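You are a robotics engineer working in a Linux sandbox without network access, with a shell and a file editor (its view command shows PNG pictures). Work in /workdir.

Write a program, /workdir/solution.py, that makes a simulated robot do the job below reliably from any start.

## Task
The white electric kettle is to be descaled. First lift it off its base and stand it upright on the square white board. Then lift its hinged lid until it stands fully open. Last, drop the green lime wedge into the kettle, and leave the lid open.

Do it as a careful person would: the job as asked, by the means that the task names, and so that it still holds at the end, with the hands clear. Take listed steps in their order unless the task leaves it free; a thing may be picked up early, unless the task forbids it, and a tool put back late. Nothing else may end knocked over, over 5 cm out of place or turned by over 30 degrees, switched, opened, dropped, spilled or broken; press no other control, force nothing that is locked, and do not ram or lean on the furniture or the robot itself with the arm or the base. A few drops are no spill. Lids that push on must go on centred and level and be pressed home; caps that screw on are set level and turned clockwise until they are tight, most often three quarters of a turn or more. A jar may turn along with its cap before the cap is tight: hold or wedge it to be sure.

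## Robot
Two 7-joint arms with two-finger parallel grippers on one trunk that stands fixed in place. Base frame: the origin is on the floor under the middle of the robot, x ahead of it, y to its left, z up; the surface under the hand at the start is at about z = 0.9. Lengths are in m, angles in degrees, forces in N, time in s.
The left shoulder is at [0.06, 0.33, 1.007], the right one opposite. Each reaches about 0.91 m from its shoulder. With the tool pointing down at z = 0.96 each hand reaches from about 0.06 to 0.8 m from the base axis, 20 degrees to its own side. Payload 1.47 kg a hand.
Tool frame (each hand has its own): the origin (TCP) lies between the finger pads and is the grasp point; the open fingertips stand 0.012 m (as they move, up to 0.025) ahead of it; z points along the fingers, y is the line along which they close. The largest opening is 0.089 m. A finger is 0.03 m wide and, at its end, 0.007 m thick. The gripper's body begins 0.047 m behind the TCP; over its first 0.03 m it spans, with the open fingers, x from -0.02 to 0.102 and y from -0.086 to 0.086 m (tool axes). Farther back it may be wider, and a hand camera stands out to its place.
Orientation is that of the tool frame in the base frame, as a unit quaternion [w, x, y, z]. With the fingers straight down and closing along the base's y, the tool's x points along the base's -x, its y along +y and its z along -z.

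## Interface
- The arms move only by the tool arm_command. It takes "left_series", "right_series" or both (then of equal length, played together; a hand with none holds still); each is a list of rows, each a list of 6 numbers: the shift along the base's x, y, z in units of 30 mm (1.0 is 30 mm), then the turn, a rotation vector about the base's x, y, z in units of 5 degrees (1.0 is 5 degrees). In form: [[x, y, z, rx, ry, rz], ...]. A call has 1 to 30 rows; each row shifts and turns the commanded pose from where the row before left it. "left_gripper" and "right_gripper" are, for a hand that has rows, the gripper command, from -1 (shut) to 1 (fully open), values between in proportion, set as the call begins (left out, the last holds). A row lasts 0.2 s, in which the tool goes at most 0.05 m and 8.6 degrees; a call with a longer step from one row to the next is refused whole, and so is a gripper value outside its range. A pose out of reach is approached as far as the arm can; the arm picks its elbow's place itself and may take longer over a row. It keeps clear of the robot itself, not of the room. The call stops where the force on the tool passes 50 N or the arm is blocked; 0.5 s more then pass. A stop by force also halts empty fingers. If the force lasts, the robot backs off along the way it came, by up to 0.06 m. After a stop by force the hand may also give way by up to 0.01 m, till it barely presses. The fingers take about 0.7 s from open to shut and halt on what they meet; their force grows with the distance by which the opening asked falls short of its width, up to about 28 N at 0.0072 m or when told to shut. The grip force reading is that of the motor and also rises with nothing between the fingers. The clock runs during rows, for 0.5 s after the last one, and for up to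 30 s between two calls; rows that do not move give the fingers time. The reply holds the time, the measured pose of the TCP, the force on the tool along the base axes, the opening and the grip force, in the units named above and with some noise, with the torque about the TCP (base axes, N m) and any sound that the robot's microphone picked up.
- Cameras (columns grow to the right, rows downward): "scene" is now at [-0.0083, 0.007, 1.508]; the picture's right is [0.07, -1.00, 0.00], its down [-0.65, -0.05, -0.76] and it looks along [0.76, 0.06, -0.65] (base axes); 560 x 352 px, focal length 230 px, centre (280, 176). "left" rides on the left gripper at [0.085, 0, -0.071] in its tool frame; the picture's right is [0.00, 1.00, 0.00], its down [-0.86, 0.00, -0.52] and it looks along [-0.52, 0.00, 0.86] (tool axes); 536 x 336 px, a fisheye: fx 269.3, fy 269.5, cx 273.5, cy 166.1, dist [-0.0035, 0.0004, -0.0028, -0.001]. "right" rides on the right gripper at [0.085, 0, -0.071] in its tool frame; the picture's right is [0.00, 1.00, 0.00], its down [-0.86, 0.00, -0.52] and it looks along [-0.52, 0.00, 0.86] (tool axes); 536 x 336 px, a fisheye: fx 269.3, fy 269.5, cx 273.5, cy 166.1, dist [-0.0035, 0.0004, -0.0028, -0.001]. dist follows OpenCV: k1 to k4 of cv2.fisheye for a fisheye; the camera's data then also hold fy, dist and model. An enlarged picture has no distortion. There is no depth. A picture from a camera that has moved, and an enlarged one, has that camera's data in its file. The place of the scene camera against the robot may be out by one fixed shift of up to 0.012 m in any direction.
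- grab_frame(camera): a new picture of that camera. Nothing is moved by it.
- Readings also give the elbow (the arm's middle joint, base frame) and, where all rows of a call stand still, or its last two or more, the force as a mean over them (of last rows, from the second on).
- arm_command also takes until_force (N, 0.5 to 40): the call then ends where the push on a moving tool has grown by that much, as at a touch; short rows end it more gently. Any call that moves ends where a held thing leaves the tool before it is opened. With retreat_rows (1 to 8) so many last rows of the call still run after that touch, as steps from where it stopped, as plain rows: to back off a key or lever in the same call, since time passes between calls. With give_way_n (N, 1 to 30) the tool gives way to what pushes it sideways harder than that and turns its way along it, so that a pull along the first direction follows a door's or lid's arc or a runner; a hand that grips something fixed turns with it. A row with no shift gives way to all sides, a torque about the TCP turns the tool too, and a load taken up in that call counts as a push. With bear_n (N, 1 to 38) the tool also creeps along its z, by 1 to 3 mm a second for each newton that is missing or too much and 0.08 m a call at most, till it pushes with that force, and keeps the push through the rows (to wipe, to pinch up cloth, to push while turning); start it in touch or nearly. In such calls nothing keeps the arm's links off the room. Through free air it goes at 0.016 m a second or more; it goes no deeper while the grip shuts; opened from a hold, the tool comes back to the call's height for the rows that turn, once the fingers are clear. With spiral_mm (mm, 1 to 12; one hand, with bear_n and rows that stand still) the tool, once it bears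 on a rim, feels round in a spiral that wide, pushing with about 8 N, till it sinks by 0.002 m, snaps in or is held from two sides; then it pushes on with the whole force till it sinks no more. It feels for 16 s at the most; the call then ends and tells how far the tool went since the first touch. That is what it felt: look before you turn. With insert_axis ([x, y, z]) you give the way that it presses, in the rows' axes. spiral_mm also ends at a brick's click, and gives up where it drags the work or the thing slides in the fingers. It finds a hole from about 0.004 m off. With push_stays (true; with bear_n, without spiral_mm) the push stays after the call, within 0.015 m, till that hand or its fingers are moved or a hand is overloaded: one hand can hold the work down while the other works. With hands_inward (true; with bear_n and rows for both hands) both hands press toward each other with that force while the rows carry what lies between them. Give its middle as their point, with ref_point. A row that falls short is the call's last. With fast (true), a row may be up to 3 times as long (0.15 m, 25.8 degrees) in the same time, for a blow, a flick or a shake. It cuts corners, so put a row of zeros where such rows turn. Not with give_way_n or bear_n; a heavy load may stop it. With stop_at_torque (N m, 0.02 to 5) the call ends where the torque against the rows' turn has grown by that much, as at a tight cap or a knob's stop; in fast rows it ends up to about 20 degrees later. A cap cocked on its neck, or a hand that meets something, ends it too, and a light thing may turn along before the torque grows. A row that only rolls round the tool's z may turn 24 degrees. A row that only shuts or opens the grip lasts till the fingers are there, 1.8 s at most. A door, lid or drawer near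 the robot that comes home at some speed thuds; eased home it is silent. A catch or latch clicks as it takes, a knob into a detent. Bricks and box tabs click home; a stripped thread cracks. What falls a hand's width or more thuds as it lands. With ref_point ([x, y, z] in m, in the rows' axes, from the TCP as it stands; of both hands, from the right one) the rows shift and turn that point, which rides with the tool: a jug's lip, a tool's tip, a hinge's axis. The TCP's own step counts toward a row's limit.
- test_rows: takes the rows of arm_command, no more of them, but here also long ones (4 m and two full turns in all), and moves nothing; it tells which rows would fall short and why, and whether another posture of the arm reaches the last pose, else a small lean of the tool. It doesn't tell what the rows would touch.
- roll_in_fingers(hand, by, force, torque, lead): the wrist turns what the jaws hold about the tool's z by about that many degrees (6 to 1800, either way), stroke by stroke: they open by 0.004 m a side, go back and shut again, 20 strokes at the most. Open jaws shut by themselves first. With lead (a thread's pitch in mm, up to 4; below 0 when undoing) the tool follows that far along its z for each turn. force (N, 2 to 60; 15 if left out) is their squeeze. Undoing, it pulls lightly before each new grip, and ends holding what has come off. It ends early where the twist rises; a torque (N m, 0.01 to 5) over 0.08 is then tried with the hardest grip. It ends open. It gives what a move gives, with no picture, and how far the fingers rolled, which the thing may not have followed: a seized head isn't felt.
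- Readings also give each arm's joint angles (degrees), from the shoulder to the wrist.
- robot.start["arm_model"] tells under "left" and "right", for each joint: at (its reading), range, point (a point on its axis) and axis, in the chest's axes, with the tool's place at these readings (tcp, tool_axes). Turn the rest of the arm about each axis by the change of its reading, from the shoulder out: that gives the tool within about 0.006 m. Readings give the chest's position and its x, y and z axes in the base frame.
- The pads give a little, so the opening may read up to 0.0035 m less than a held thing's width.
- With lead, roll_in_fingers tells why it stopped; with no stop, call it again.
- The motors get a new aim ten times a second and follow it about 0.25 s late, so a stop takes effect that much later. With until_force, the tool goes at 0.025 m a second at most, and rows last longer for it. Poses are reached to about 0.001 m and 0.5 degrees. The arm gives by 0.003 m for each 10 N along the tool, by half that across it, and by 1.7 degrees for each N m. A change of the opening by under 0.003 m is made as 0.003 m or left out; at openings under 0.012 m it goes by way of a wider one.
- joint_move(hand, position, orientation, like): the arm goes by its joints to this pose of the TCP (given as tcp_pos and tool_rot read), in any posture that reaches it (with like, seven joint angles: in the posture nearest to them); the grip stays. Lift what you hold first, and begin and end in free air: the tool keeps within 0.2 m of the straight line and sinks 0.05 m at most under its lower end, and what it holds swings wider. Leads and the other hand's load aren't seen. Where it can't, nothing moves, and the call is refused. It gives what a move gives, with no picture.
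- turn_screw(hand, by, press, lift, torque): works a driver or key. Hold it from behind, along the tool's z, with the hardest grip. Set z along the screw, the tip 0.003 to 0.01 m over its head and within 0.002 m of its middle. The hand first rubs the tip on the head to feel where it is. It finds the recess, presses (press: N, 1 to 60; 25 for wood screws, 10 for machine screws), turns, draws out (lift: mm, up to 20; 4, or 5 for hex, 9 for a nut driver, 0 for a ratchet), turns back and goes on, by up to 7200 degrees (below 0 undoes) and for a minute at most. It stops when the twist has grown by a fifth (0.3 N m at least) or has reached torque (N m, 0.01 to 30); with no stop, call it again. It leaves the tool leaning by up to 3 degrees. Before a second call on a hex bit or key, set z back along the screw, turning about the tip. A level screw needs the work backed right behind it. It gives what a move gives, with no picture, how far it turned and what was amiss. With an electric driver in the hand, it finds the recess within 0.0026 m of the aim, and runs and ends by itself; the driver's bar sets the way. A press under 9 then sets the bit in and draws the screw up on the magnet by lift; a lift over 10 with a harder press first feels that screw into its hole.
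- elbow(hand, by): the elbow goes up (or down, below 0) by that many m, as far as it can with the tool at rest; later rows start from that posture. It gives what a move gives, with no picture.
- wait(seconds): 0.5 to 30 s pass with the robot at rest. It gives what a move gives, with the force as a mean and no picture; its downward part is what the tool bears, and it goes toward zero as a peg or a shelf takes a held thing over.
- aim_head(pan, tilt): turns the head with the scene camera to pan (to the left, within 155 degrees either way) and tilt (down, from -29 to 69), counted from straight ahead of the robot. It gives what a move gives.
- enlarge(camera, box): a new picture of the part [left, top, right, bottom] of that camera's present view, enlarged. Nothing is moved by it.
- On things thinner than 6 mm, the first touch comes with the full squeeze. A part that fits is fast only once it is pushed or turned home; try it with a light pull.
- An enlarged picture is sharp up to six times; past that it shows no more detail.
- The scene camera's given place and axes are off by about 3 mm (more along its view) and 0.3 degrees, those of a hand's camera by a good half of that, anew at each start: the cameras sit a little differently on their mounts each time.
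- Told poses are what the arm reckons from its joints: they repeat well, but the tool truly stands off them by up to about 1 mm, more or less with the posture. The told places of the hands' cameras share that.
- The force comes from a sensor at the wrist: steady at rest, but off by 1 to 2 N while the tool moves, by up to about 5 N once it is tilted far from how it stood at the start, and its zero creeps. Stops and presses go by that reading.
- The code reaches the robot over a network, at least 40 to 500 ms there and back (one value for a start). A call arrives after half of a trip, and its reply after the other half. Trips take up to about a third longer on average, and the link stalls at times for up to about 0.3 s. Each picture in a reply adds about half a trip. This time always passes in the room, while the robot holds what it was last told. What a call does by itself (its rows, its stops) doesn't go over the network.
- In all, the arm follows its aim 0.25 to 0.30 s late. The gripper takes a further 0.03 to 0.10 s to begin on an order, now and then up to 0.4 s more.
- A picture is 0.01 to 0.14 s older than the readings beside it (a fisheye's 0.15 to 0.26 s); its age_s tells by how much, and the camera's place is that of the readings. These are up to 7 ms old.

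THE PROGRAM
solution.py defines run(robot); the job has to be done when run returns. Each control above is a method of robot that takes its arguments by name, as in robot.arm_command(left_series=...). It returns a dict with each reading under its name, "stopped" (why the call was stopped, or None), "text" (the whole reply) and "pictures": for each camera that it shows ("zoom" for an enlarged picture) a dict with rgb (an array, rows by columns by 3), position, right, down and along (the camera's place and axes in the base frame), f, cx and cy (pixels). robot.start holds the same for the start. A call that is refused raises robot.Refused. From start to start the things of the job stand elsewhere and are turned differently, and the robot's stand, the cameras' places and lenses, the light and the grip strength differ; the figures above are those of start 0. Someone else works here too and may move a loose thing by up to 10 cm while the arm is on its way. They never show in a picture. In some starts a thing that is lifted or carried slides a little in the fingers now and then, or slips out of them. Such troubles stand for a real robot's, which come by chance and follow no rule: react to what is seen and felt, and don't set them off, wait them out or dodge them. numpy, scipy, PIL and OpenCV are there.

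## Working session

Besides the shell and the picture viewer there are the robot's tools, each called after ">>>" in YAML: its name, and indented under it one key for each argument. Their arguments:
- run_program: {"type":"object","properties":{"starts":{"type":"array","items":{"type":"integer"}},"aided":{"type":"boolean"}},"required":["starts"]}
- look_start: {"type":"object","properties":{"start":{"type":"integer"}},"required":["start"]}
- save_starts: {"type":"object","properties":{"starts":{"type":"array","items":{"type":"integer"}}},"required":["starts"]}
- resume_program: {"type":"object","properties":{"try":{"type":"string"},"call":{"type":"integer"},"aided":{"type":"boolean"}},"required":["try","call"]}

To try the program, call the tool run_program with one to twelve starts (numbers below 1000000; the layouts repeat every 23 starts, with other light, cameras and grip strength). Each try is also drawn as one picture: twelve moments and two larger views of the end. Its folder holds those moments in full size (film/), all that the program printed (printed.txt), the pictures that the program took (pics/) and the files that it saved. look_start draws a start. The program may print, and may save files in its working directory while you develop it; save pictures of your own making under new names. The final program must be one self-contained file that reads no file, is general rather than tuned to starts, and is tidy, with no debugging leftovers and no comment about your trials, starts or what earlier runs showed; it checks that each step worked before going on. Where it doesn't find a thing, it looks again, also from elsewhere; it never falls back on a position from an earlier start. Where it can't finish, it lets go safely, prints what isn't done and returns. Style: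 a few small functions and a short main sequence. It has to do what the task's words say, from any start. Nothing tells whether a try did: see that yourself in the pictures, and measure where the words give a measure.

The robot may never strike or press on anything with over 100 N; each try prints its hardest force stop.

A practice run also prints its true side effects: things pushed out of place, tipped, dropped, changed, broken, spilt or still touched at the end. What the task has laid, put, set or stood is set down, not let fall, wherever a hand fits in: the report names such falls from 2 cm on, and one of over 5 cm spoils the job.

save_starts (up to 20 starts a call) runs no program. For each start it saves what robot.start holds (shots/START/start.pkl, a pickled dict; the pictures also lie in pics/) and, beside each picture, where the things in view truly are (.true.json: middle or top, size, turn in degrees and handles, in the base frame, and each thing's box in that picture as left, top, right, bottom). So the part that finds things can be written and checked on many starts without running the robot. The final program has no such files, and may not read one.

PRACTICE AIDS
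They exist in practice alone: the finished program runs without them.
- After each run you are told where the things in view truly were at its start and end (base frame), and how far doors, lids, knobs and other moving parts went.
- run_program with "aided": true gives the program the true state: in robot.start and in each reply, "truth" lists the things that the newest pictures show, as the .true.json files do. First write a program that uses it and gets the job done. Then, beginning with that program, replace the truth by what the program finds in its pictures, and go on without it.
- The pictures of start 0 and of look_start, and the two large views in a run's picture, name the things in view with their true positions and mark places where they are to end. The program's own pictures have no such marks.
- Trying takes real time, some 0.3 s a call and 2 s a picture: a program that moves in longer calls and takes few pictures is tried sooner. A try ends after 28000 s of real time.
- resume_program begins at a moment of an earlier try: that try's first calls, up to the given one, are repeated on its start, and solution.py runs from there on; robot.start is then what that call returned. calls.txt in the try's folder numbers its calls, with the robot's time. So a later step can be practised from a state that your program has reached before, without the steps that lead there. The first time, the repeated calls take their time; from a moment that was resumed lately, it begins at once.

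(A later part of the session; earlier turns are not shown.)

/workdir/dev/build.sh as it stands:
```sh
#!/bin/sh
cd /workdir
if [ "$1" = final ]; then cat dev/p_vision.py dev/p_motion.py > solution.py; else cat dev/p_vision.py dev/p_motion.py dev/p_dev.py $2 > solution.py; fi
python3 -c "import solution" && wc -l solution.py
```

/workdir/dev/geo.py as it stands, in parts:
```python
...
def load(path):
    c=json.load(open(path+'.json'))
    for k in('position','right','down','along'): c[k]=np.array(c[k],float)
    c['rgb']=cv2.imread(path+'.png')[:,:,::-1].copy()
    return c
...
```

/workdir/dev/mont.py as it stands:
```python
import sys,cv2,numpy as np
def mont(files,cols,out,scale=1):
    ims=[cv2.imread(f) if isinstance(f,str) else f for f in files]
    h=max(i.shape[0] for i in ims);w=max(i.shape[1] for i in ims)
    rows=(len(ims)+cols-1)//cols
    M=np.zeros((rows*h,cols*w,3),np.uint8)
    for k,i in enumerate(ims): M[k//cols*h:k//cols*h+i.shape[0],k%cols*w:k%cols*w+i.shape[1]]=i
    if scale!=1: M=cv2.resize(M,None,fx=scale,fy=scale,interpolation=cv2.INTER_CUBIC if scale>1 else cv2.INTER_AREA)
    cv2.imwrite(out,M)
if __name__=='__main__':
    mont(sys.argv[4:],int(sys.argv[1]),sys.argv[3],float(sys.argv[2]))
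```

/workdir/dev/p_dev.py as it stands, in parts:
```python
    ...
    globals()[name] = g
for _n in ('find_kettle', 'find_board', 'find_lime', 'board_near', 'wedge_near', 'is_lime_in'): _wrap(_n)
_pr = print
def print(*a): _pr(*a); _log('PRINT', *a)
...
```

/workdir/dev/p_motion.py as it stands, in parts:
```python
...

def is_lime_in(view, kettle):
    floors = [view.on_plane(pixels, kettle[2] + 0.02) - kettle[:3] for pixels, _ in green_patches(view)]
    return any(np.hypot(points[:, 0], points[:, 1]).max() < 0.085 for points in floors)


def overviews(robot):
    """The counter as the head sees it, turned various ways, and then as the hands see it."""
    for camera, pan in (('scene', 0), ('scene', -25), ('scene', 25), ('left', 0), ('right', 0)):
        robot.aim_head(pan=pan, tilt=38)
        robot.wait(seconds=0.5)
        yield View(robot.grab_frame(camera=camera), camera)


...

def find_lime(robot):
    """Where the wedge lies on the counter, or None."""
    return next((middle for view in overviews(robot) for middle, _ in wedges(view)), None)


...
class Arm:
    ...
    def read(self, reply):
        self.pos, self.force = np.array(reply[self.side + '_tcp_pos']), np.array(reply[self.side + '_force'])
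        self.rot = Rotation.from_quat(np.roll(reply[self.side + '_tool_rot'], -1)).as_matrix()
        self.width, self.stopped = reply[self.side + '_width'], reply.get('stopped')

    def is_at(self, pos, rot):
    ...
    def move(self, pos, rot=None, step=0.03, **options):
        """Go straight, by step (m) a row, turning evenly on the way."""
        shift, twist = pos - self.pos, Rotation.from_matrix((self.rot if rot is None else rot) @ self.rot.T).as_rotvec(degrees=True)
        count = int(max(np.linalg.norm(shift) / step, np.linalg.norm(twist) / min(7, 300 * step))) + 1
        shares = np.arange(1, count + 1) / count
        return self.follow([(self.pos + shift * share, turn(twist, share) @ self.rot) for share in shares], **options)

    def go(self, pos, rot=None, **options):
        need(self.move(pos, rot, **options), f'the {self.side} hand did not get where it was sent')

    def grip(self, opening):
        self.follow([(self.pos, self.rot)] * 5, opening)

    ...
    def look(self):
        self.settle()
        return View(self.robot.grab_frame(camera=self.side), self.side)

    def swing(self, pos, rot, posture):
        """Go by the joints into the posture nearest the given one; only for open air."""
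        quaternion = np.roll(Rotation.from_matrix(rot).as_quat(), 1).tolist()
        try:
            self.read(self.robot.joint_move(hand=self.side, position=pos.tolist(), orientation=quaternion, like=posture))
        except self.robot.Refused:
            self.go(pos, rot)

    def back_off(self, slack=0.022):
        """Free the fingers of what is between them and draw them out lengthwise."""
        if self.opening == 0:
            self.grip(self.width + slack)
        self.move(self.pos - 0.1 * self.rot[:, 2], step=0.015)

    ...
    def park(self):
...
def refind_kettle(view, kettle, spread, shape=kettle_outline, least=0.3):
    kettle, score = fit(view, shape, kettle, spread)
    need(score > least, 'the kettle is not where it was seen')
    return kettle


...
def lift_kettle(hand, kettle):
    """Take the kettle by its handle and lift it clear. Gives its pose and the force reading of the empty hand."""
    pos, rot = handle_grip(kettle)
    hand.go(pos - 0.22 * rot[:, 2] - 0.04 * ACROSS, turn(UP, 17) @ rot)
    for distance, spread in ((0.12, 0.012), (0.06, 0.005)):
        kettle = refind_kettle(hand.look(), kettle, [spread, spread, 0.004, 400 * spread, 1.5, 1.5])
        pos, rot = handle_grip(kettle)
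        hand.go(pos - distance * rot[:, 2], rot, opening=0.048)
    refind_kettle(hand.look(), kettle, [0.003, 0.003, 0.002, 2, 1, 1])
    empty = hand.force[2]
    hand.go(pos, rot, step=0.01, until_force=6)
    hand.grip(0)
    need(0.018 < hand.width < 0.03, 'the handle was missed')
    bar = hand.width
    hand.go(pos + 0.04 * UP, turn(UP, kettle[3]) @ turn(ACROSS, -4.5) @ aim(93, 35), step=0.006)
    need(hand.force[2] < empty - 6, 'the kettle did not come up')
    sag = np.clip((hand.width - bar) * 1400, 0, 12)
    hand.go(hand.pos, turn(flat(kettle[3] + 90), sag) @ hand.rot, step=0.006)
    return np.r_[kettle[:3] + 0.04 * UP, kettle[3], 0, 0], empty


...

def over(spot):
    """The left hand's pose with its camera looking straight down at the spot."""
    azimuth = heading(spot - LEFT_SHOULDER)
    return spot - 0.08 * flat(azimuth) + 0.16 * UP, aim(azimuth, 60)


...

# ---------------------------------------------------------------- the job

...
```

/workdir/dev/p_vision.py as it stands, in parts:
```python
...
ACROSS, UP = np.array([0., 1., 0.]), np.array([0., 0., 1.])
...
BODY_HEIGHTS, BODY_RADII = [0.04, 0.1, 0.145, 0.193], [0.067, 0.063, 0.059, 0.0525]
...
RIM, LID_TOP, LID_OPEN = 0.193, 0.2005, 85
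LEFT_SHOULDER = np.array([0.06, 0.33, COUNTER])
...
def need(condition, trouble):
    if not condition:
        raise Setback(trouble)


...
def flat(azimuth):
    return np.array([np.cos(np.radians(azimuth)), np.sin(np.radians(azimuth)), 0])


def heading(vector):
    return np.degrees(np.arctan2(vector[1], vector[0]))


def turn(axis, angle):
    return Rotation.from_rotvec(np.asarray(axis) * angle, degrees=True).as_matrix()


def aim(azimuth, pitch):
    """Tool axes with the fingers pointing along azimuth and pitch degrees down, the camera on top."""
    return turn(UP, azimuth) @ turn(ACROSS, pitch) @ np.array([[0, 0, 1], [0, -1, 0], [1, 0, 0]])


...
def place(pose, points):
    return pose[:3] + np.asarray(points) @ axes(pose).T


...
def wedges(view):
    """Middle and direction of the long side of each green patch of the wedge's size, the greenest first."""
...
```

View /workdir/dev/m1.png

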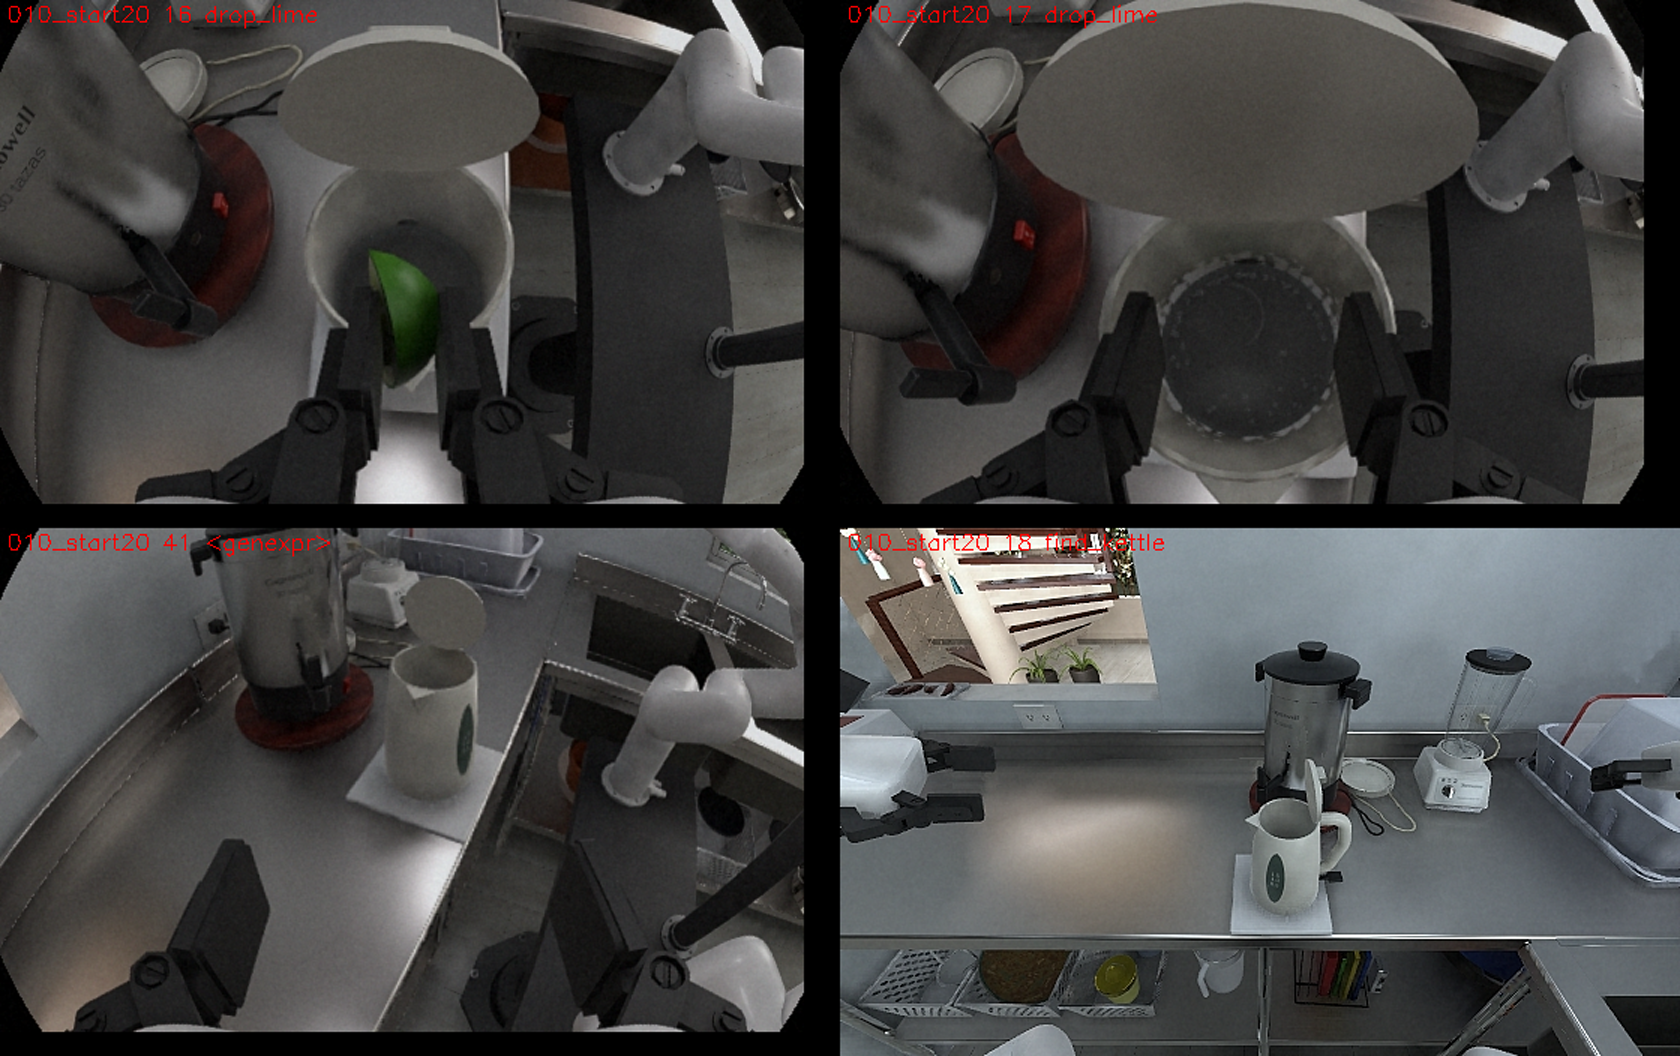

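```bash
cd /workdir && grep -n "  pic.*drop_lime" runs/010_start19/log.txt | head -3; grep "TRUE lime" runs/010_start*/log.txt; python3 - <<'E'
import pickle,cv2,sys,numpy as np
sys.path.insert(0,'dev')
from mont import mont
ims=[]
for run in ('010_start7','010_start19','010_start20'):
    D=pickle.load(open(f'runs/{run}/data.pkl','rb'))
    idx=[i for i,d in enumerate(D) if d[0]=='drop_lime'][1]
    im=D[idx][2]['rgb'][:,:,::-1][110:336,150:400].astype(np.float32)
    im=np.clip(255*(im/255)**0.7,0,255).astype(np.uint8)
    ims.append(im); print(D[idx][3]['lime wedge'], D[idx][3]['electric kettle'])
mont(ims,3,'dev/m1.png',2.2)
E
```

```text
98:  pic 16 left drop_lime
103:  pic 17 left drop_lime
122:  pic 25 left drop_lime
runs/010_start19/log.txt:   TRUE lime wedge [0.382, 0.11, 0.911] -> [0.417, -0.068, 1.177] 97.0 48
runs/010_start19/log.txt:   TRUE lime wedge [0.417, -0.068, 1.177] -> [0.414, -0.165, 0.927] 79.0 0
runs/010_start20/log.txt:   TRUE lime wedge [0.731, 0.299, 0.911] -> [0.432, 0.015, 1.171] 92.0 51
runs/010_start20/log.txt:   TRUE lime wedge [0.432, 0.015, 1.171] -> [0.437, -0.069, 0.927] 107.0 0
runs/010_start7/log.txt:   TRUE lime wedge [0.688, 0.155, 0.911] -> [0.414, 0.026, 1.179] -81.0 48
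runs/010_start7/log.txt:   TRUE lime wedge [0.414, 0.026, 1.179] -> [0.451, -0.052, 0.927] -56.0 0
{'name': 'lime wedge', 'centre': [0.451, -0.052, 0.927], 'size': [0.052, 0.025, 0.022], 'yaw': -56.0, 'tilt': 0, 'foot_top_z': [0.916, 0.938]} {'name': 'electric kettle', 'centre': [0.427, -0.053, 1.011], 'size': [0.197, 0.134, 0.198], 'yaw': -81.0, 'tilt': 0, 'foot_top_z': [0.912, 1.11]}
{'name': 'lime wedge', 'centre': [0.414, -0.165, 0.927], 'size': [0.052, 0.025, 0.022], 'yaw': 79.0, 'tilt': 0, 'foot_top_z': [0.916, 0.938]} {'name': 'electric kettle', 'centre': [0.433, -0.16, 1.011], 'size': [0.197, 0.134, 0.198], 'yaw': -83.0, 'tilt': 0, 'foot_top_z': [0.912, 1.11]}
{'name': 'lime wedge', 'centre': [0.437, -0.069, 0.927], 'size': [0.052, 0.025, 0.022], 'yaw': 107.0, 'tilt': 0, 'foot_top_z': [0.916, 0.938]} {'name': 'electric kettle', 'centre': [0.436, -0.062, 1.011], 'size': [0.197, 0.134, 0.198], 'yaw': -85.0, 'tilt': 0, 'foot_top_z': [0.912, 1.11]}
```

View /workdir/dev/m1.png

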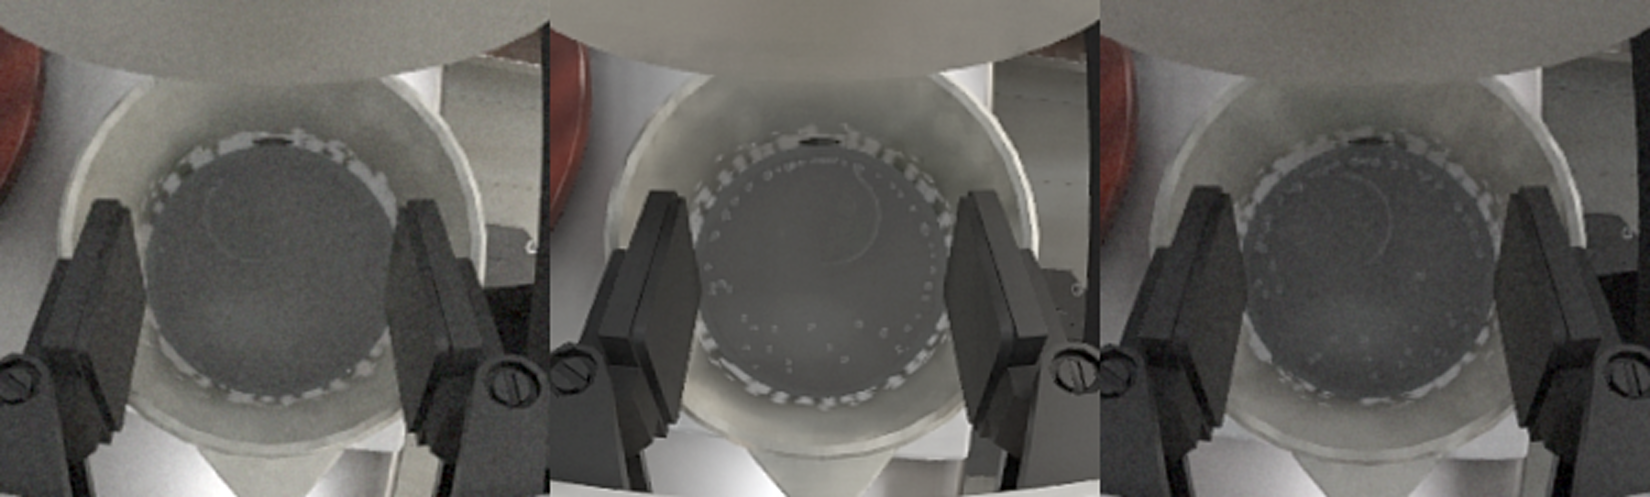

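```bash
cd /workdir && sed -n 94,108p runs/010_start20/log.txt | cut -c1-260; ls runs/010_start20 runs/010_start20/pics | head -40; grep -n -i "sound\|thud\|heard\|micro" -r runs/010_start20/*.txt | head; sed -n 1,12p runs/010_start20/calls.txt | cut -c1-200
```

```text
l 153.8 move<pick_lime<drop_lime [0.6477 0.3043 1.0614] F [-0.8  0.1 -0.1] w 0.0189 27.9 q [  2   0   0 113   0  37   0]  
l 157.1 move<drop_lime [0.4206 0.1263 1.1881] F [ 0.6 -0.2  0.4] w 0.0181 28.0 q [ 24 -26 -14 120  41  75 -82]  
l 158.5 move<drop_lime [0.4295 0.0262 1.1874] F [0.1 0.2 0.5] w 0.0181 27.9 q [ 29 -19  -5 116  45  65 -75]  
   TRUE lime wedge [0.731, 0.299, 0.911] -> [0.432, 0.015, 1.171] 92.0 51
  pic 16 left drop_lime
   fit [  0.4349  -0.0391   0.9123 274.6867  -0.3203   0.292 ] 0.38 step [ 0.5  9.   0.3  0.3 -0.3  0.3] err [ 1.  -3.1  0.2  0.1 -0.6  0.3]
l 163.3 move<drop_lime [ 0.4323 -0.0222  1.1338] F [ 0.3 -0.3  0.3] w 0.0181 27.7 q [ 31 -15  -1 120  49  54 -78]  
l 165.2 grip<drop_lime [ 0.4324 -0.0221  1.1338] F [ 0.3 -0.1  0.6] w 0.0544 0.0 q [ 31 -15  -1 120  49  54 -78]  ['heard: thud']
   TRUE lime wedge [0.432, 0.015, 1.171] -> [0.437, -0.069, 0.927] 107.0 0
  pic 17 left drop_lime
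   is_lime_in False  
l 168.6 move<back_off<drop_lime [0.4265 0.052  1.2012] F [ 0.5 -0.4  0.4] w 0.0548 0.1 q [ 27 -21  -7 115  44  68 -75]  
l 170.8 move<park [0.2993 0.3207 1.2796] F [ 0.3 -0.3  0.3] w 0.0544 0.1 q [ 21 -41 -33 106  29 108 -80]  
l 172.7 swing<park [0.3    0.3207 1.2798] F [-0.4 -0.1  0.8] w 0.0548 0.1 q [-35 -44 -16 128  62 112 -92]  
l 174.7 grip<park [0.2999 0.3195 1.2801] F [-0.3  0.2  0.7] w 0.0888 0.0 q [-35 -44 -16 128  62 112 -92]  
runs/010_start20:
calls.txt
data.pkl
film
film.png
log.txt
pics
printed.txt
solution.py

runs/010_start20/pics:
000_left.json
000_left.png
000_right.json
000_right.png
000_scene.json
000_scene.png
011_scene.json
011_scene.png
012_zoom.json
012_zoom.png
016_scene.json
016_scene.png
019_right.json
019_right.png
023_right.json
023_right.png
026_right.json
026_right.png
036_left.json
036_left.png
041_left.json
041_left.png
056_scene.json
056_scene.png
057_zoom.json
057_zoom.png
063_right.json
063_right.png
088_scene.json
runs/010_start20/log.txt:101:l 165.2 grip<drop_lime [ 0.4324 -0.0221  1.1338] F [ 0.3 -0.1  0.6] w 0.0544 0.0 q [ 31 -15  -1 120  49  54 -78]  ['heard: thud']
1 2.0 s arm_command
2 4.3 s joint_move
3 5.9 s arm_command
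4 7.5 s arm_command
5 11.5 s joint_move
6 13.2 s arm_command
7 14.3 s aim_head
8 15.4 s wait
9 15.5 s grab_frame
10 19.4 s enlarge
11 23.2 s aim_head
12 24.2 s wait
```

```bash
cd /workdir && grep -c "heard" runs/010_start*/log.txt; grep "heard" runs/010_start*/log.txt | cut -c1-60,150-230; python3 - <<'E'
import json,glob,numpy as np,pickle
for s in range(23):
    T=json.load(open(glob.glob(f'shots/{s}/pics/*scene*.true.json')[0]))
    T=T if isinstance(T,list) else T['things']
    d={t['name']:t for t in T}
    l,b=d.get('lime wedge'),d.get('pineapple board')
    if l and b: print(s,l['centre'],b['centre'],round(float(np.linalg.norm(np.subtract(l['centre'],b['centre']))),3))
S=pickle.load(open('shots/0/start.pkl','rb'))
print([j['range'] for j in S['arm_model']['left']['joints']] if 'joints' in S['arm_model']['left'] else S['arm_model']['left'])
E
```

```text
runs/010_start19/log.txt:1
runs/010_start20/log.txt:1
runs/010_start7/log.txt:1
runs/010_start19/log.txt:l 165.3 grip<drop_lime [ 0.4268 -0.hud']
runs/010_start20/log.txt:l 165.2 grip<drop_lime [ 0.4324 -0.hud']
runs/010_start7/log.txt:l 172.1 grip<drop_lime [ 0.4216 -0.0ud']
0 [0.496, 0.486, 0.911] [0.43, -0.03, 0.906] 0.52
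1 [0.493, 0.392, 0.911] [0.43, -0.03, 0.906] 0.427
2 [0.497, 0.494, 0.911] [0.43, -0.03, 0.906] 0.528
3 [0.535, 0.481, 0.911] [0.48, -0.03, 0.906] 0.514
4 [0.487, 0.333, 0.911] [0.43, -0.03, 0.906] 0.367
5 [0.403, 0.369, 0.911] [0.43, -0.03, 0.906] 0.4
6 [0.473, 0.197, 0.911] [0.406, -0.032, 0.906] 0.239
7 [0.688, 0.155, 0.911] [0.43, -0.03, 0.906] 0.318
8 [0.527, 0.187, 0.911] [0.48, -0.03, 0.906] 0.222
9 [0.369, 0.45, 0.911] [0.405, -0.114, 0.906] 0.565
10 [0.686, 0.272, 0.911] [0.43, -0.08, 0.906] 0.435
11 [0.49, 0.423, 0.911] [0.43, -0.03, 0.906] 0.457
12 [0.387, 0.171, 0.911] [0.43, -0.03, 0.906] 0.206
13 [0.527, 0.188, 0.911] [0.43, -0.03, 0.906] 0.239
14 [0.515, 0.165, 0.911] [0.43, -0.03, 0.906] 0.213
15 [0.539, 0.362, 0.911] [0.43, -0.03, 0.906] 0.407
16 [0.675, 0.14, 0.911] [0.43, -0.08, 0.906] 0.329
17 [0.716, 0.297, 0.911] [0.43, -0.03, 0.906] 0.434
18 [0.463, 0.464, 0.911] [0.43, -0.03, 0.906] 0.495
19 [0.382, 0.11, 0.911] [0.43, -0.13, 0.906] 0.245
20 [0.731, 0.299, 0.911] [0.43, -0.03, 0.906] 0.446
21 [0.544, 0.136, 0.911] [0.414, -0.103, 0.906] 0.272
22 [0.537, 0.284, 0.911] [0.458, -0.006, 0.906] 0.301
{'at': [38.4, 1.71, 9.06, 53.55, -0.3, 124.67, -132.67], 'range': [[-175.0, 175.0], [-116.0, 118.0], [-175.0, 175.0], [-3.0, 181.0], [-175.0, 175.0], [-95.0, 178.0], [-175.0, 175.0]], 'point': [[0.06, 0.33, 0.0], [0.06, 0.33, 0.0], [0.0669, 0.3246, 0.2929], [0.1023, 0.2859, 0.2913], [0.2636, 0.112, 0.5503], [0.2636, 0.112, 0.5503], [0.3152, 0.056, 0.4534]], 'axis': [[0.0, 0.0, -1.0], [0.6212, 0.7837, 0.0], [-0.0234, 0.0186, -0.9996], [0.7368, 0.6761, -0.0047], [-0.5574, 0.6035, -0.5702], [0.7348, 0.6783, -0.0005], [-0.0008, 0.0015, 1.0]], 'slides': [False, False, False, False, False, False, False], 'tcp': [0.3153, 0.0557, 0.3036], 'tool_axes': [[-1.0, -0.0008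, -0.0008], [-0.0008, 1.0, -0.0015], [0.0008, -0.0015, -1.0]]}
```

```bash
cd /workdir && python3 - <<'E'
import re
p=open('dev/p_motion.py').read()
old=p[p.index('def is_lime_in'):p.index('def overviews')]
p=p.replace(old,'''def is_hidden(point, eye, kettle):
    """Whether the kettle stands in the line of sight to the point."""
    x, y, z = (np.linspace(point, eye, 200) - kettle[:3]).T
    return np.any((np.hypot(x, y) < max(BODY_RADII)) & (z < RIM))


''')
p=p.replace('''def find_lime(robot):
    """Where the wedge lies on the counter, or None."""
    return next((middle for view in overviews(robot) for middle, _ in wedges(view)), None)
''','''def find_lime(robot, kettle):
    """Where the wedge lies on the counter, or None. The kettle's green gauge is not to be taken for it."""
    spots = (spot for view in overviews(robot) for spot, _ in wedges(view) if not is_hidden(spot, view.eye, kettle))
    return next(spots, None)
''')
p=p.replace('''        self.width, self.stopped = reply[self.side + '_width'], reply.get('stopped')
''','''        self.width, self.stopped, self.text = reply[self.side + '_width'], reply.get('stopped'), reply.get('text', '')
''')
p=p.replace('''    hand.go(pos, rot, step=0.01, until_force=6)
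    hand.grip(0)
''','''    hand.move(pos, rot, step=0.01, until_force=4)
    need(np.linalg.norm(pos - hand.pos) < 0.011, 'the fingers met something short of the handle')
    hand.grip(0)
''')
p=p.replace('''    hand.go(pos + 0.04 * UP, turn(UP, kettle[3])''','''    hand.go(hand.pos + 0.04 * UP, turn(UP, kettle[3])''')
old=p[p.index('def over(spot)'):p.index('# ---------------------------------------------------------------- the job')]
new='''def over(spot, kettle):
    """The left hand's pose with its camera looking straight down at the spot, or as nearly so as the kettle allows."""
    away = spot - kettle[:3]
    spot = spot + max(0, 0.2 - np.linalg.norm(away)) * flat(heading(away))
    azimuth = heading(spot - LEFT_SHOULDER)
    return spot - 0.08 * flat(azimuth) + 0.16 * UP, aim(azimuth, 60)


def wedge_near(view, spot, reach, kettle):
    found = [wedge for wedge in wedges(view)
             if np.linalg.norm(wedge[0] - spot) < reach and not is_hidden(wedge[0], view.eye, kettle)]
    need(found, 'the lime wedge is not where it was seen')
    return found[0]


def wedge_grip(spot, along, kettle):
    """From above across the wedge's width, leaning only where the arm's reach or the kettle calls for it."""
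    out, away = spot - LEFT_SHOULDER, spot - kettle[:3]
    lean = flat(heading(out) - 90) * np.clip((np.linalg.norm(out) - 0.65) / 0.0045, 0, 35)
    lean += flat(heading(away) + 90) * np.clip((0.19 - np.linalg.norm(away)) / 0.003, 0, 25)
    return turn(lean, 1) @ aim(heading(out) + (along - heading(out) + 15) % 180 - 15, 90)


def pick_lime(hand, spot, kettle):
    need((spot - kettle[:3]) @ flat(kettle[3]) < -0.04, 'the lime wedge lies behind the kettle')
    hand.swing(np.array([0.46, 0.33, 1.14]), aim(0, 60), [0, -38, 0, 136, 0, 52, 0])
    hand.go(*over(spot, kettle))
    spot, along = wedge_near(hand.look(), spot, 0.15, kettle)
    rot = wedge_grip(spot, along, kettle)
    hand.go(*over(spot, kettle))
    hand.go(spot + 0.011 * UP - 0.055 * rot[:, 2], rot, opening=0.046)
    spot, lies = wedge_near(hand.look(), spot, 0.012, kettle)
    need(abs(flat(lies) @ flat(along)) > 0.96, 'the lime wedge has turned')
    hand.go(spot + 0.011 * UP - 0.04 * rot[:, 2], rot)
    hand.move(spot + 0.011 * UP + 0.002 * rot[:, 2], step=0.003, until_force=2.5)
    hand.move(hand.pos + 0.002 * UP)
    hand.grip(0)
    hand.go(hand.pos - 0.04 * rot[:, 2], step=0.015)
    hand.go(*over(spot, kettle), step=0.025)
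    need(hand.width > 0.01, 'the lime wedge was missed')


def mouth_pose(kettle, back):
    """Slanting in from the spout's side, so that the camera clears the lid and looks down into the kettle."""
    rot = turn(UP, kettle[3]) @ aim(0, 42)
    return place(kettle, [-0.016, 0, 0.222]) - back * rot[:, 2], rot


def drop_lime(robot, hand, kettle):
    """Let the wedge fall from just over the mouth. It can't be seen inside, so listen, and look that it didn't miss."""
    spot = find_lime(robot, kettle)
    need(spot is not None, 'the lime wedge was not seen')
    pick_lime(hand, spot, kettle)
    pos, rot = mouth_pose(kettle, 0.08)
    source, beside = (hand.pos, hand.rot), (pos - 0.1 * flat(kettle[3]), rot)
    try:
        hand.go(*beside, step=0.025)
        hand.go(pos, rot, step=0.025)
        kettle = refind_kettle(hand.look(), kettle, [0.01, 0.01, 0.002, 4, 0.3, 0.3], mouth_outline, 0.2)
        hand.go(*mouth_pose(kettle, 0), step=0.01, until_force=5)
        need(hand.width > 0.01, 'the lime wedge slipped out')
    except Setback:
        hand.move(*beside)
        hand.move(*source)
        raise
    hand.grip(0.055)
    landed = 'thud' in hand.text
    hand.back_off()
    hand.park()
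    return landed and find_lime(robot, kettle) is None


'''
p=p.replace(old,new)
open('dev/p_motion.py','w').write(p)
d=open('dev/p_dev.py').read()
d=d.replace(", 'is_lime_in')",", 'drop_lime')")
open('dev/p_dev.py','w').write(d)
E
dev/build.sh dev
```

```text
651 solution.py
```

>>> run_program:
  starts: [5,8,10,11,12,13,14,16,21,22]
  aided: true

```text
start 5: the program ran to its end; ended at 195 s after 119 calls; force stops 0; side effects: none; picture: runs/011_start5/film.png
truly, at the start (base frame, m): electric kettle middle [0.804, -0.318, 1.017], turned -117.0 degrees; pineapple board middle [0.43, -0.03, 0.906], turned -90.0 degrees; kettle lid middle [0.815, -0.299, 1.116], turned to -0.0 degrees (shut 0.0, open 85.0); lime wedge middle [0.403, 0.369, 0.911], turned -158.0 degrees; urn spigot middle [0.585, 0.006, 1.08], turned to 0.0 degrees (shut 0.0, open 60.0); urn lid middle [0.715, -0.095, 1.285], turned -128.0 degrees
truly, at the end (base frame, m): electric kettle middle [0.433, -0.061, 1.011], turned -82.0 degrees; pineapple board middle [0.43, -0.03, 0.906], turned -90.0 degrees; kettle lid middle [0.435, -0.077, 1.16], turned to 85.0 degrees (shut 0.0, open 85.0); blender lid middle [0.752, -0.497, 1.267], turned -98.0 degrees; blender dial middle [0.671, -0.457, 0.974], turned to 0.0 degrees (shut 0.0, open 90.0); blender jar middle [0.749, -0.521, 1.139], turned -98.0 degrees; blender rotor middle [0.752, -0.497, 1.052], turned to -0.0 degrees (shut 0.0, open 360.0)
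truly, parts that move: kettle lid turns from 0 (shut) to 85 (open) degrees: -0 at the start, -0 to 85 on the way, 85 at the end; urn spigot turns from 0 (shut) to 60 (open) degrees: 0 at the start, 0 to 0 on the way, 0 at the end; blender dial turns from 0 (shut) to 90 (open) degrees: 0 at the start, 0 to 0 on the way, 0 at the end; blender rotor turns from 0 (shut) to 360 (open) degrees: 0 at the start, 0 to 0 on the way, -0 at the end; kettle switch turns from 0 (shut) to 14 (open) degrees: 0 at the start, 0 to 0 on the way, 0 at the end; urn switch turns from -12 (shut) to 12 (open) degrees: -12 at the start, -12 to -12 on the way, -12 at the end
Done.

start 8: the program ran to its end; ended at 241 s after 117 calls; force stops 0; side effects: none; picture: runs/011_start8/film.png
truly, at the start (base frame, m): electric kettle middle [0.854, -0.318, 1.017], turned -117.0 degrees; pineapple board middle [0.48, -0.03, 0.906], turned -90.0 degrees; kettle lid middle [0.865, -0.299, 1.116], turned to -0.0 degrees (shut 0.0, open 85.0); lime wedge middle [0.527, 0.187, 0.911], turned -123.0 degrees; urn spigot middle [0.635, 0.006, 1.08], turned to 0.0 degrees (shut 0.0, open 60.0)
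truly, at the end (base frame, m): electric kettle middle [0.486, -0.057, 1.011], turned -85.0 degrees; pineapple board middle [0.48, -0.03, 0.906], turned -90.0 degrees; kettle lid middle [0.488, -0.073, 1.16], turned to 84.8 degrees (shut 0.0, open 85.0)
truly, parts that move: kettle lid turns from 0 (shut) to 85 (open) degrees: -0 at the start, -0 to 85 on the way, 84.8 at the end; urn spigot turns from 0 (shut) to 60 (open) degrees: 0 at the start, 0 to 0 on the way, 0 at the end; blender rotor turns from 0 (shut) to 360 (open) degrees: 0 at the start, 0 to 0 on the way, 0 at the end; blender dial turns from 0 (shut) to 90 (open) degrees: 0 at the start, 0 to 0 on the way, 0 at the end; kettle switch turns from 0 (shut) to 14 (open) degrees: 0 at the start, 0 to 0 on the way, 0 at the end; urn switch turns from -12 (shut) to 12 (open) degrees: -12 at the start, -12 to -12 on the way, -12 at the end
Done.

start 10: the program ran to its end; ended at 206 s after 117 calls; force stops 0; side effects: none; picture: runs/011_start10/film.png
truly, at the start (base frame, m): electric kettle middle [0.804, -0.368, 1.017], turned -117.0 degrees; pineapple board middle [0.43, -0.08, 0.906], turned -90.0 degrees; kettle lid middle [0.815, -0.349, 1.116], turned to -0.0 degrees (shut 0.0, open 85.0); lime wedge middle [0.686, 0.272, 0.911], turned 142.0 degrees; urn spigot middle [0.585, -0.044, 1.08], turned to 0.0 degrees (shut 0.0, open 60.0)
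truly, at the end (base frame, m): electric kettle middle [0.429, -0.106, 1.011], turned -85.0 degrees; pineapple board middle [0.43, -0.08, 0.906], turned -90.0 degrees; kettle lid middle [0.431, -0.122, 1.16], turned to 84.2 degrees (shut 0.0, open 85.0); blender lid middle [0.753, -0.546, 1.267], turned -98.0 degrees; blender dial middle [0.671, -0.507, 0.974], turned to 0.0 degrees (shut 0.0, open 90.0); blender jar middle [0.749, -0.57, 1.139], turned -98.0 degrees; kettle switch middle [0.437, -0.185, 0.934], turned to 0.0 degrees (shut 0.0, open 14.0); blender rotor middle [0.753, -0.546, 1.052], turned to 0.0 degrees (shut 0.0, open 360.0)
truly, parts that move: kettle lid turns from 0 (shut) to 85 (open) degrees: -0 at the start, -0 to 85 on the way, 84.2 at the end; urn spigot turns from 0 (shut) to 60 (open) degrees: 0 at the start, 0 to 0 on the way, 0 at the end; blender dial turns from 0 (shut) to 90 (open) degrees: 0 at the start, 0 to 0 on the way, 0 at the end; blender rotor turns from 0 (shut) to 360 (open) degrees: 0 at the start, 0 to 0 on the way, 0 at the end; kettle switch turns from 0 (shut) to 14 (open) degrees: 0 at the start, 0 to 0 on the way, 0 at the end; urn switch turns from -12 (shut) to 12 (open) degrees: -12 at the start, -12 to -12 on the way, -12 at the end
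Done.

start 11: the program ran to its end; ended at 225 s after 117 calls; force stops 0; side effects: none; picture: runs/011_start11/film.png
truly, at the start (base frame, m): electric kettle middle [0.804, -0.318, 1.017], turned -117.0 degrees; pineapple board middle [0.43, -0.03, 0.906], turned -90.0 degrees; kettle lid middle [0.816, -0.299, 1.116], turned to -0.0 degrees (shut 0.0, open 85.0); lime wedge middle [0.49, 0.423, 0.911], turned 123.0 degrees; urn spigot middle [0.585, 0.007, 1.08], turned to 0.0 degrees (shut 0.0, open 60.0); urn lid middle [0.715, -0.095, 1.285], turned -128.0 degrees
truly, at the end (base frame, m): electric kettle middle [0.432, -0.064, 1.011], turned -85.0 degrees; pineapple board middle [0.43, -0.03, 0.906], turned -90.0 degrees; kettle lid middle [0.434, -0.08, 1.16], turned to 84.8 degrees (shut 0.0, open 85.0); blender lid middle [0.753, -0.496, 1.267], turned -98.0 degrees; blender dial middle [0.671, -0.456, 0.974], turned to 0.0 degrees (shut 0.0, open 90.0); blender jar middle [0.75, -0.52, 1.139], turned -98.0 degrees; blender rotor middle [0.753, -0.496, 1.052], turned to 0.0 degrees (shut 0.0, open 360.0)
truly, parts that move: kettle lid turns from 0 (shut) to 85 (open) degrees: -0 at the start, -0 to 85 on the way, 84.8 at the end; urn spigot turns from 0 (shut) to 60 (open) degrees: 0 at the start, 0 to 0 on the way, 0 at the end; blender dial turns from 0 (shut) to 90 (open) degrees: 0 at the start, 0 to 0 on the way, 0 at the end; blender rotor turns from 0 (shut) to 360 (open) degrees: 0 at the start, 0 to 0 on the way, 0 at the end; kettle switch turns from 0 (shut) to 14 (open) degrees: 0 at the start, 0 to 0 on the way, 0 at the end; urn switch turns from -12 (shut) to 12 (open) degrees: -12 at the start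, -12 to -12 on the way, -12 at the end
Done.

start 12: the program ran to its end; ended at 365 s after 251 calls; force stops 0; side effects: none; picture: runs/011_start12/film.png
truly, at the start (base frame, m): electric kettle middle [0.804, -0.318, 1.017], turned -117.0 degrees; pineapple board middle [0.43, -0.03, 0.906], turned -90.0 degrees; kettle lid middle [0.815, -0.299, 1.116], turned to -0.0 degrees (shut 0.0, open 85.0); lime wedge middle [0.387, 0.171, 0.911], turned -93.0 degrees; urn spigot middle [0.585, 0.006, 1.08], turned to 0.0 degrees (shut 0.0, open 60.0); urn lid middle [0.715, -0.095, 1.285], turned -128.0 degrees
truly, at the end (base frame, m): electric kettle middle [0.43, -0.06, 1.011], turned -84.0 degrees; pineapple board middle [0.43, -0.03, 0.906], turned -90.0 degrees; kettle lid middle [0.431, -0.076, 1.16], turned to 84.3 degrees (shut 0.0, open 85.0); blender lid middle [0.753, -0.496, 1.267], turned -98.0 degrees; blender dial middle [0.671, -0.457, 0.974], turned to 0.0 degrees (shut 0.0, open 90.0); blender jar middle [0.749, -0.52, 1.139], turned -98.0 degrees; blender rotor middle [0.753, -0.496, 1.052], turned to 0.0 degrees (shut 0.0, open 360.0)
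truly, parts that move: kettle lid turns from 0 (shut) to 85 (open) degrees: -0 at the start, -0 to 85 on the way, 84.3 at the end; urn spigot turns from 0 (shut) to 60 (open) degrees: 0 at the start, 0 to 0 on the way, 0 at the end; blender dial turns from 0 (shut) to 90 (open) degrees: 0 at the start, 0 to 0 on the way, 0 at the end; blender rotor turns from 0 (shut) to 360 (open) degrees: 0 at the start, 0 to 0 on the way, 0 at the end; kettle switch turns from 0 (shut) to 14 (open) degrees: 0 at the start, 0 to 0 on the way, 0 at the end; urn switch turns from -12 (shut) to 12 (open) degrees: -12 at the start, -12 to -12 on the way, -12 at the end
Setback: the lime wedge was not seen
Setback: the lime wedge was not seen
Setback: the lime wedge was not seen
Setback: the lime wedge was not seen
Setback: the lime wedge was not seen
Setback: the lime wedge was not seen
Setback: the lime wedge was not seen
Not done: lime wedge in the kettle

start 13: the program ran to its end; ended at 238 s after 148 calls; force stops 0; side effects: none; picture: runs/011_start13/film.png
truly, at the start (base frame, m): electric kettle middle [0.804, -0.318, 1.017], turned -117.0 degrees; pineapple board middle [0.43, -0.03, 0.906], turned -90.0 degrees; kettle lid middle [0.815, -0.299, 1.116], turned to -0.0 degrees (shut 0.0, open 85.0); lime wedge middle [0.527, 0.188, 0.911], turned -83.0 degrees; urn spigot middle [0.585, 0.006, 1.08], turned to 0.0 degrees (shut 0.0, open 60.0); urn lid middle [0.715, -0.095, 1.285], turned -128.0 degrees
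truly, at the end (base frame, m): electric kettle middle [0.428, -0.061, 1.011], turned -85.0 degrees; pineapple board middle [0.43, -0.03, 0.906], turned -90.0 degrees; kettle lid middle [0.429, -0.077, 1.16], turned to 84.2 degrees (shut 0.0, open 85.0); blender lid middle [0.753, -0.497, 1.267], turned -98.0 degrees; blender dial middle [0.671, -0.457, 0.974], turned to 0.0 degrees (shut 0.0, open 90.0); blender jar middle [0.749, -0.52, 1.139], turned -98.0 degrees; blender rotor middle [0.753, -0.497, 1.052], turned to -0.0 degrees (shut 0.0, open 360.0)
truly, parts that move: kettle lid turns from 0 (shut) to 85 (open) degrees: -0 at the start, -0 to 85 on the way, 84.2 at the end; urn spigot turns from 0 (shut) to 60 (open) degrees: 0 at the start, 0 to 0 on the way, 0 at the end; blender dial turns from 0 (shut) to 90 (open) degrees: 0 at the start, 0 to 0 on the way, 0 at the end; blender rotor turns from 0 (shut) to 360 (open) degrees: 0 at the start, 0 to 0 on the way, -0 at the end; kettle switch turns from 0 (shut) to 14 (open) degrees: 0 at the start, 0 to 0 on the way, 0 at the end; urn switch turns from -12 (shut) to 12 (open) degrees: -12 at the start, -12 to -12 on the way, -12 at the end
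Setback: the kettle is not where it was seen
Done.

start 14: the program ran to its end; ended at 238 s after 117 calls; force stops 0; side effects: none; picture: runs/011_start14/film.png
truly, at the start (base frame, m): electric kettle middle [0.804, -0.318, 1.017], turned -117.0 degrees; pineapple board middle [0.43, -0.03, 0.906], turned -90.0 degrees; kettle lid middle [0.816, -0.299, 1.116], turned to -0.0 degrees (shut 0.0, open 85.0); lime wedge middle [0.515, 0.165, 0.911], turned -41.0 degrees; urn spigot middle [0.585, 0.007, 1.08], turned to 0.0 degrees (shut 0.0, open 60.0); urn lid middle [0.715, -0.095, 1.285], turned -128.0 degrees
truly, at the end (base frame, m): electric kettle middle [0.435, -0.06, 1.011], turned -84.0 degrees; pineapple board middle [0.43, -0.03, 0.906], turned -90.0 degrees; kettle lid middle [0.436, -0.076, 1.16], turned to 84.2 degrees (shut 0.0, open 85.0); blender lid middle [0.753, -0.496, 1.267], turned -98.0 degrees; blender dial middle [0.671, -0.456, 0.974], turned to 0.0 degrees (shut 0.0, open 90.0); blender jar middle [0.75, -0.52, 1.139], turned -98.0 degrees; blender rotor middle [0.753, -0.496, 1.052], turned to 0.0 degrees (shut 0.0, open 360.0)
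truly, parts that move: kettle lid turns from 0 (shut) to 85 (open) degrees: -0 at the start, -0 to 85 on the way, 84.2 at the end; urn spigot turns from 0 (shut) to 60 (open) degrees: 0 at the start, 0 to 0 on the way, 0 at the end; blender dial turns from 0 (shut) to 90 (open) degrees: 0 at the start, 0 to 0 on the way, 0 at the end; blender rotor turns from 0 (shut) to 360 (open) degrees: 0 at the start, 0 to 0 on the way, 0 at the end; kettle switch turns from 0 (shut) to 14 (open) degrees: 0 at the start, 0 to 0 on the way, 0 at the end; urn switch turns from -12 (shut) to 12 (open) degrees: -12 at the start, -12 to -12 on the way, -12 at the end
Done.

start 16: the program ran to its end; ended at 192 s after 118 calls; force stops 0; side effects: none; picture: runs/011_start16/film.png
truly, at the start (base frame, m): electric kettle middle [0.804, -0.368, 1.017], turned -117.0 degrees; pineapple board middle [0.43, -0.08, 0.906], turned -90.0 degrees; kettle lid middle [0.816, -0.349, 1.116], turned to -0.0 degrees (shut 0.0, open 85.0); lime wedge middle [0.675, 0.14, 0.911], turned 4.0 degrees; urn spigot middle [0.585, -0.043, 1.08], turned to 0.0 degrees (shut 0.0, open 60.0); urn lid middle [0.715, -0.145, 1.285], turned -128.0 degrees
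truly, at the end (base frame, m): electric kettle middle [0.436, -0.11, 1.011], turned -84.0 degrees; pineapple board middle [0.43, -0.08, 0.906], turned -90.0 degrees; kettle lid middle [0.437, -0.126, 1.16], turned to 84.4 degrees (shut 0.0, open 85.0); blender lid middle [0.753, -0.546, 1.267], turned -98.0 degrees; blender dial middle [0.671, -0.506, 0.974], turned to 0.0 degrees (shut 0.0, open 90.0); blender jar middle [0.75, -0.57, 1.139], turned -98.0 degrees; kettle switch middle [0.444, -0.189, 0.934], turned to 0.0 degrees (shut 0.0, open 14.0); blender rotor middle [0.753, -0.546, 1.052], turned to 0.0 degrees (shut 0.0, open 360.0)
truly, parts that move: kettle lid turns from 0 (shut) to 85 (open) degrees: -0 at the start, -0 to 85 on the way, 84.4 at the end; urn spigot turns from 0 (shut) to 60 (open) degrees: 0 at the start, 0 to 0 on the way, 0 at the end; blender dial turns from 0 (shut) to 90 (open) degrees: 0 at the start, 0 to 0 on the way, 0 at the end; blender rotor turns from 0 (shut) to 360 (open) degrees: 0 at the start, 0 to 0 on the way, 0 at the end; kettle switch turns from 0 (shut) to 14 (open) degrees: 0 at the start, 0 to 0 on the way, 0 at the end; urn switch turns from -12 (shut) to 12 (open) degrees: -12 at the start, -12 to -12 on the way, -12 at the end
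Done.

start 21: the program ran to its end; ended at 205 s after 119 calls; force stops 0; side effects: none; picture: runs/011_start21/film.png
truly, at the start (base frame, m): electric kettle middle [0.804, -0.318, 1.017], turned -117.0 degrees; pineapple board middle [0.414, -0.103, 0.906], turned 0.0 degrees; kettle lid middle [0.815, -0.299, 1.116], turned to -0.0 degrees (shut 0.0, open 85.0); lime wedge middle [0.544, 0.136, 0.911], turned 12.0 degrees; urn spigot middle [0.585, 0.006, 1.08], turned to 0.0 degrees (shut 0.0, open 60.0); urn lid middle [0.715, -0.095, 1.285], turned -128.0 degrees
truly, at the end (base frame, m): electric kettle middle [0.415, -0.132, 1.011], turned -80.0 degrees; pineapple board middle [0.414, -0.103, 0.906], turned 0.0 degrees; kettle lid middle [0.418, -0.148, 1.16], turned to 84.1 degrees (shut 0.0, open 85.0); blender lid middle [0.753, -0.496, 1.267], turned -98.0 degrees; kettle switch middle [0.429, -0.21, 0.934], turned to 0.0 degrees (shut 0.0, open 14.0); blender dial middle [0.671, -0.457, 0.974], turned to 0.0 degrees (shut 0.0, open 90.0); blender jar middle [0.749, -0.52, 1.139], turned -98.0 degrees; blender rotor middle [0.753, -0.496, 1.052], turned to 0.0 degrees (shut 0.0, open 360.0)
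truly, parts that move: kettle lid turns from 0 (shut) to 85 (open) degrees: -0 at the start, -0 to 85 on the way, 84.1 at the end; urn spigot turns from 0 (shut) to 60 (open) degrees: 0 at the start, 0 to 0 on the way, 0 at the end; blender dial turns from 0 (shut) to 90 (open) degrees: 0 at the start, 0 to 0 on the way, 0 at the end; blender rotor turns from 0 (shut) to 360 (open) degrees: 0 at the start, 0 to 0 on the way, 0 at the end; kettle switch turns from 0 (shut) to 14 (open) degrees: 0 at the start, 0 to 0 on the way, 0 at the end; urn switch turns from -12 (shut) to 12 (open) degrees: -12 at the start, -12 to -12 on the way, -12 at the end
Done.

start 22: the program ran to its end; ended at 524 s after 270 calls; force stops 0; side effects: none; picture: runs/011_start22/film.png
truly, at the start (base frame, m): electric kettle middle [0.854, -0.318, 1.017], turned -117.0 degrees; pineapple board middle [0.458, -0.006, 0.906], turned 176.0 degrees; kettle lid middle [0.865, -0.299, 1.116], turned to -0.0 degrees (shut 0.0, open 85.0); lime wedge middle [0.537, 0.284, 0.911], turned 116.0 degrees; urn spigot middle [0.635, 0.006, 1.08], turned to 0.0 degrees (shut 0.0, open 60.0)
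truly, at the end (base frame, m): electric kettle middle [0.465, -0.039, 1.011], turned -85.0 degrees; pineapple board middle [0.458, -0.006, 0.906], turned 176.0 degrees; kettle lid middle [0.466, -0.056, 1.16], turned to 84.9 degrees (shut 0.0, open 85.0)
truly, parts that move: kettle lid turns from 0 (shut) to 85 (open) degrees: -0 at the start, -0 to 85 on the way, 84.9 at the end; urn spigot turns from 0 (shut) to 60 (open) degrees: 0 at the start, 0 to 0 on the way, 0 at the end; blender rotor turns from 0 (shut) to 360 (open) degrees: 0 at the start, 0 to 0 on the way, 0 at the end; blender dial turns from 0 (shut) to 90 (open) degrees: 0 at the start, 0 to 0 on the way, 0 at the end; kettle switch turns from 0 (shut) to 14 (open) degrees: 0 at the start, 0 to 0 on the way, 0 at the end; urn switch turns from -12 (shut) to 12 (open) degrees: -12 at the start, -12 to -12 on the way, -12 at the end
Setback: the lime wedge is not where it was seen
Setback: the lime wedge is not where it was seen
Setback: the lime wedge was not seen
Setback: the lime wedge is not where it was seen
Setback: the lime wedge is not where it was seen
Setback: the lime wedge is not where it was seen
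Setback: the lime wedge is not where it was seen
Not done: lime wedge in the kettle
```

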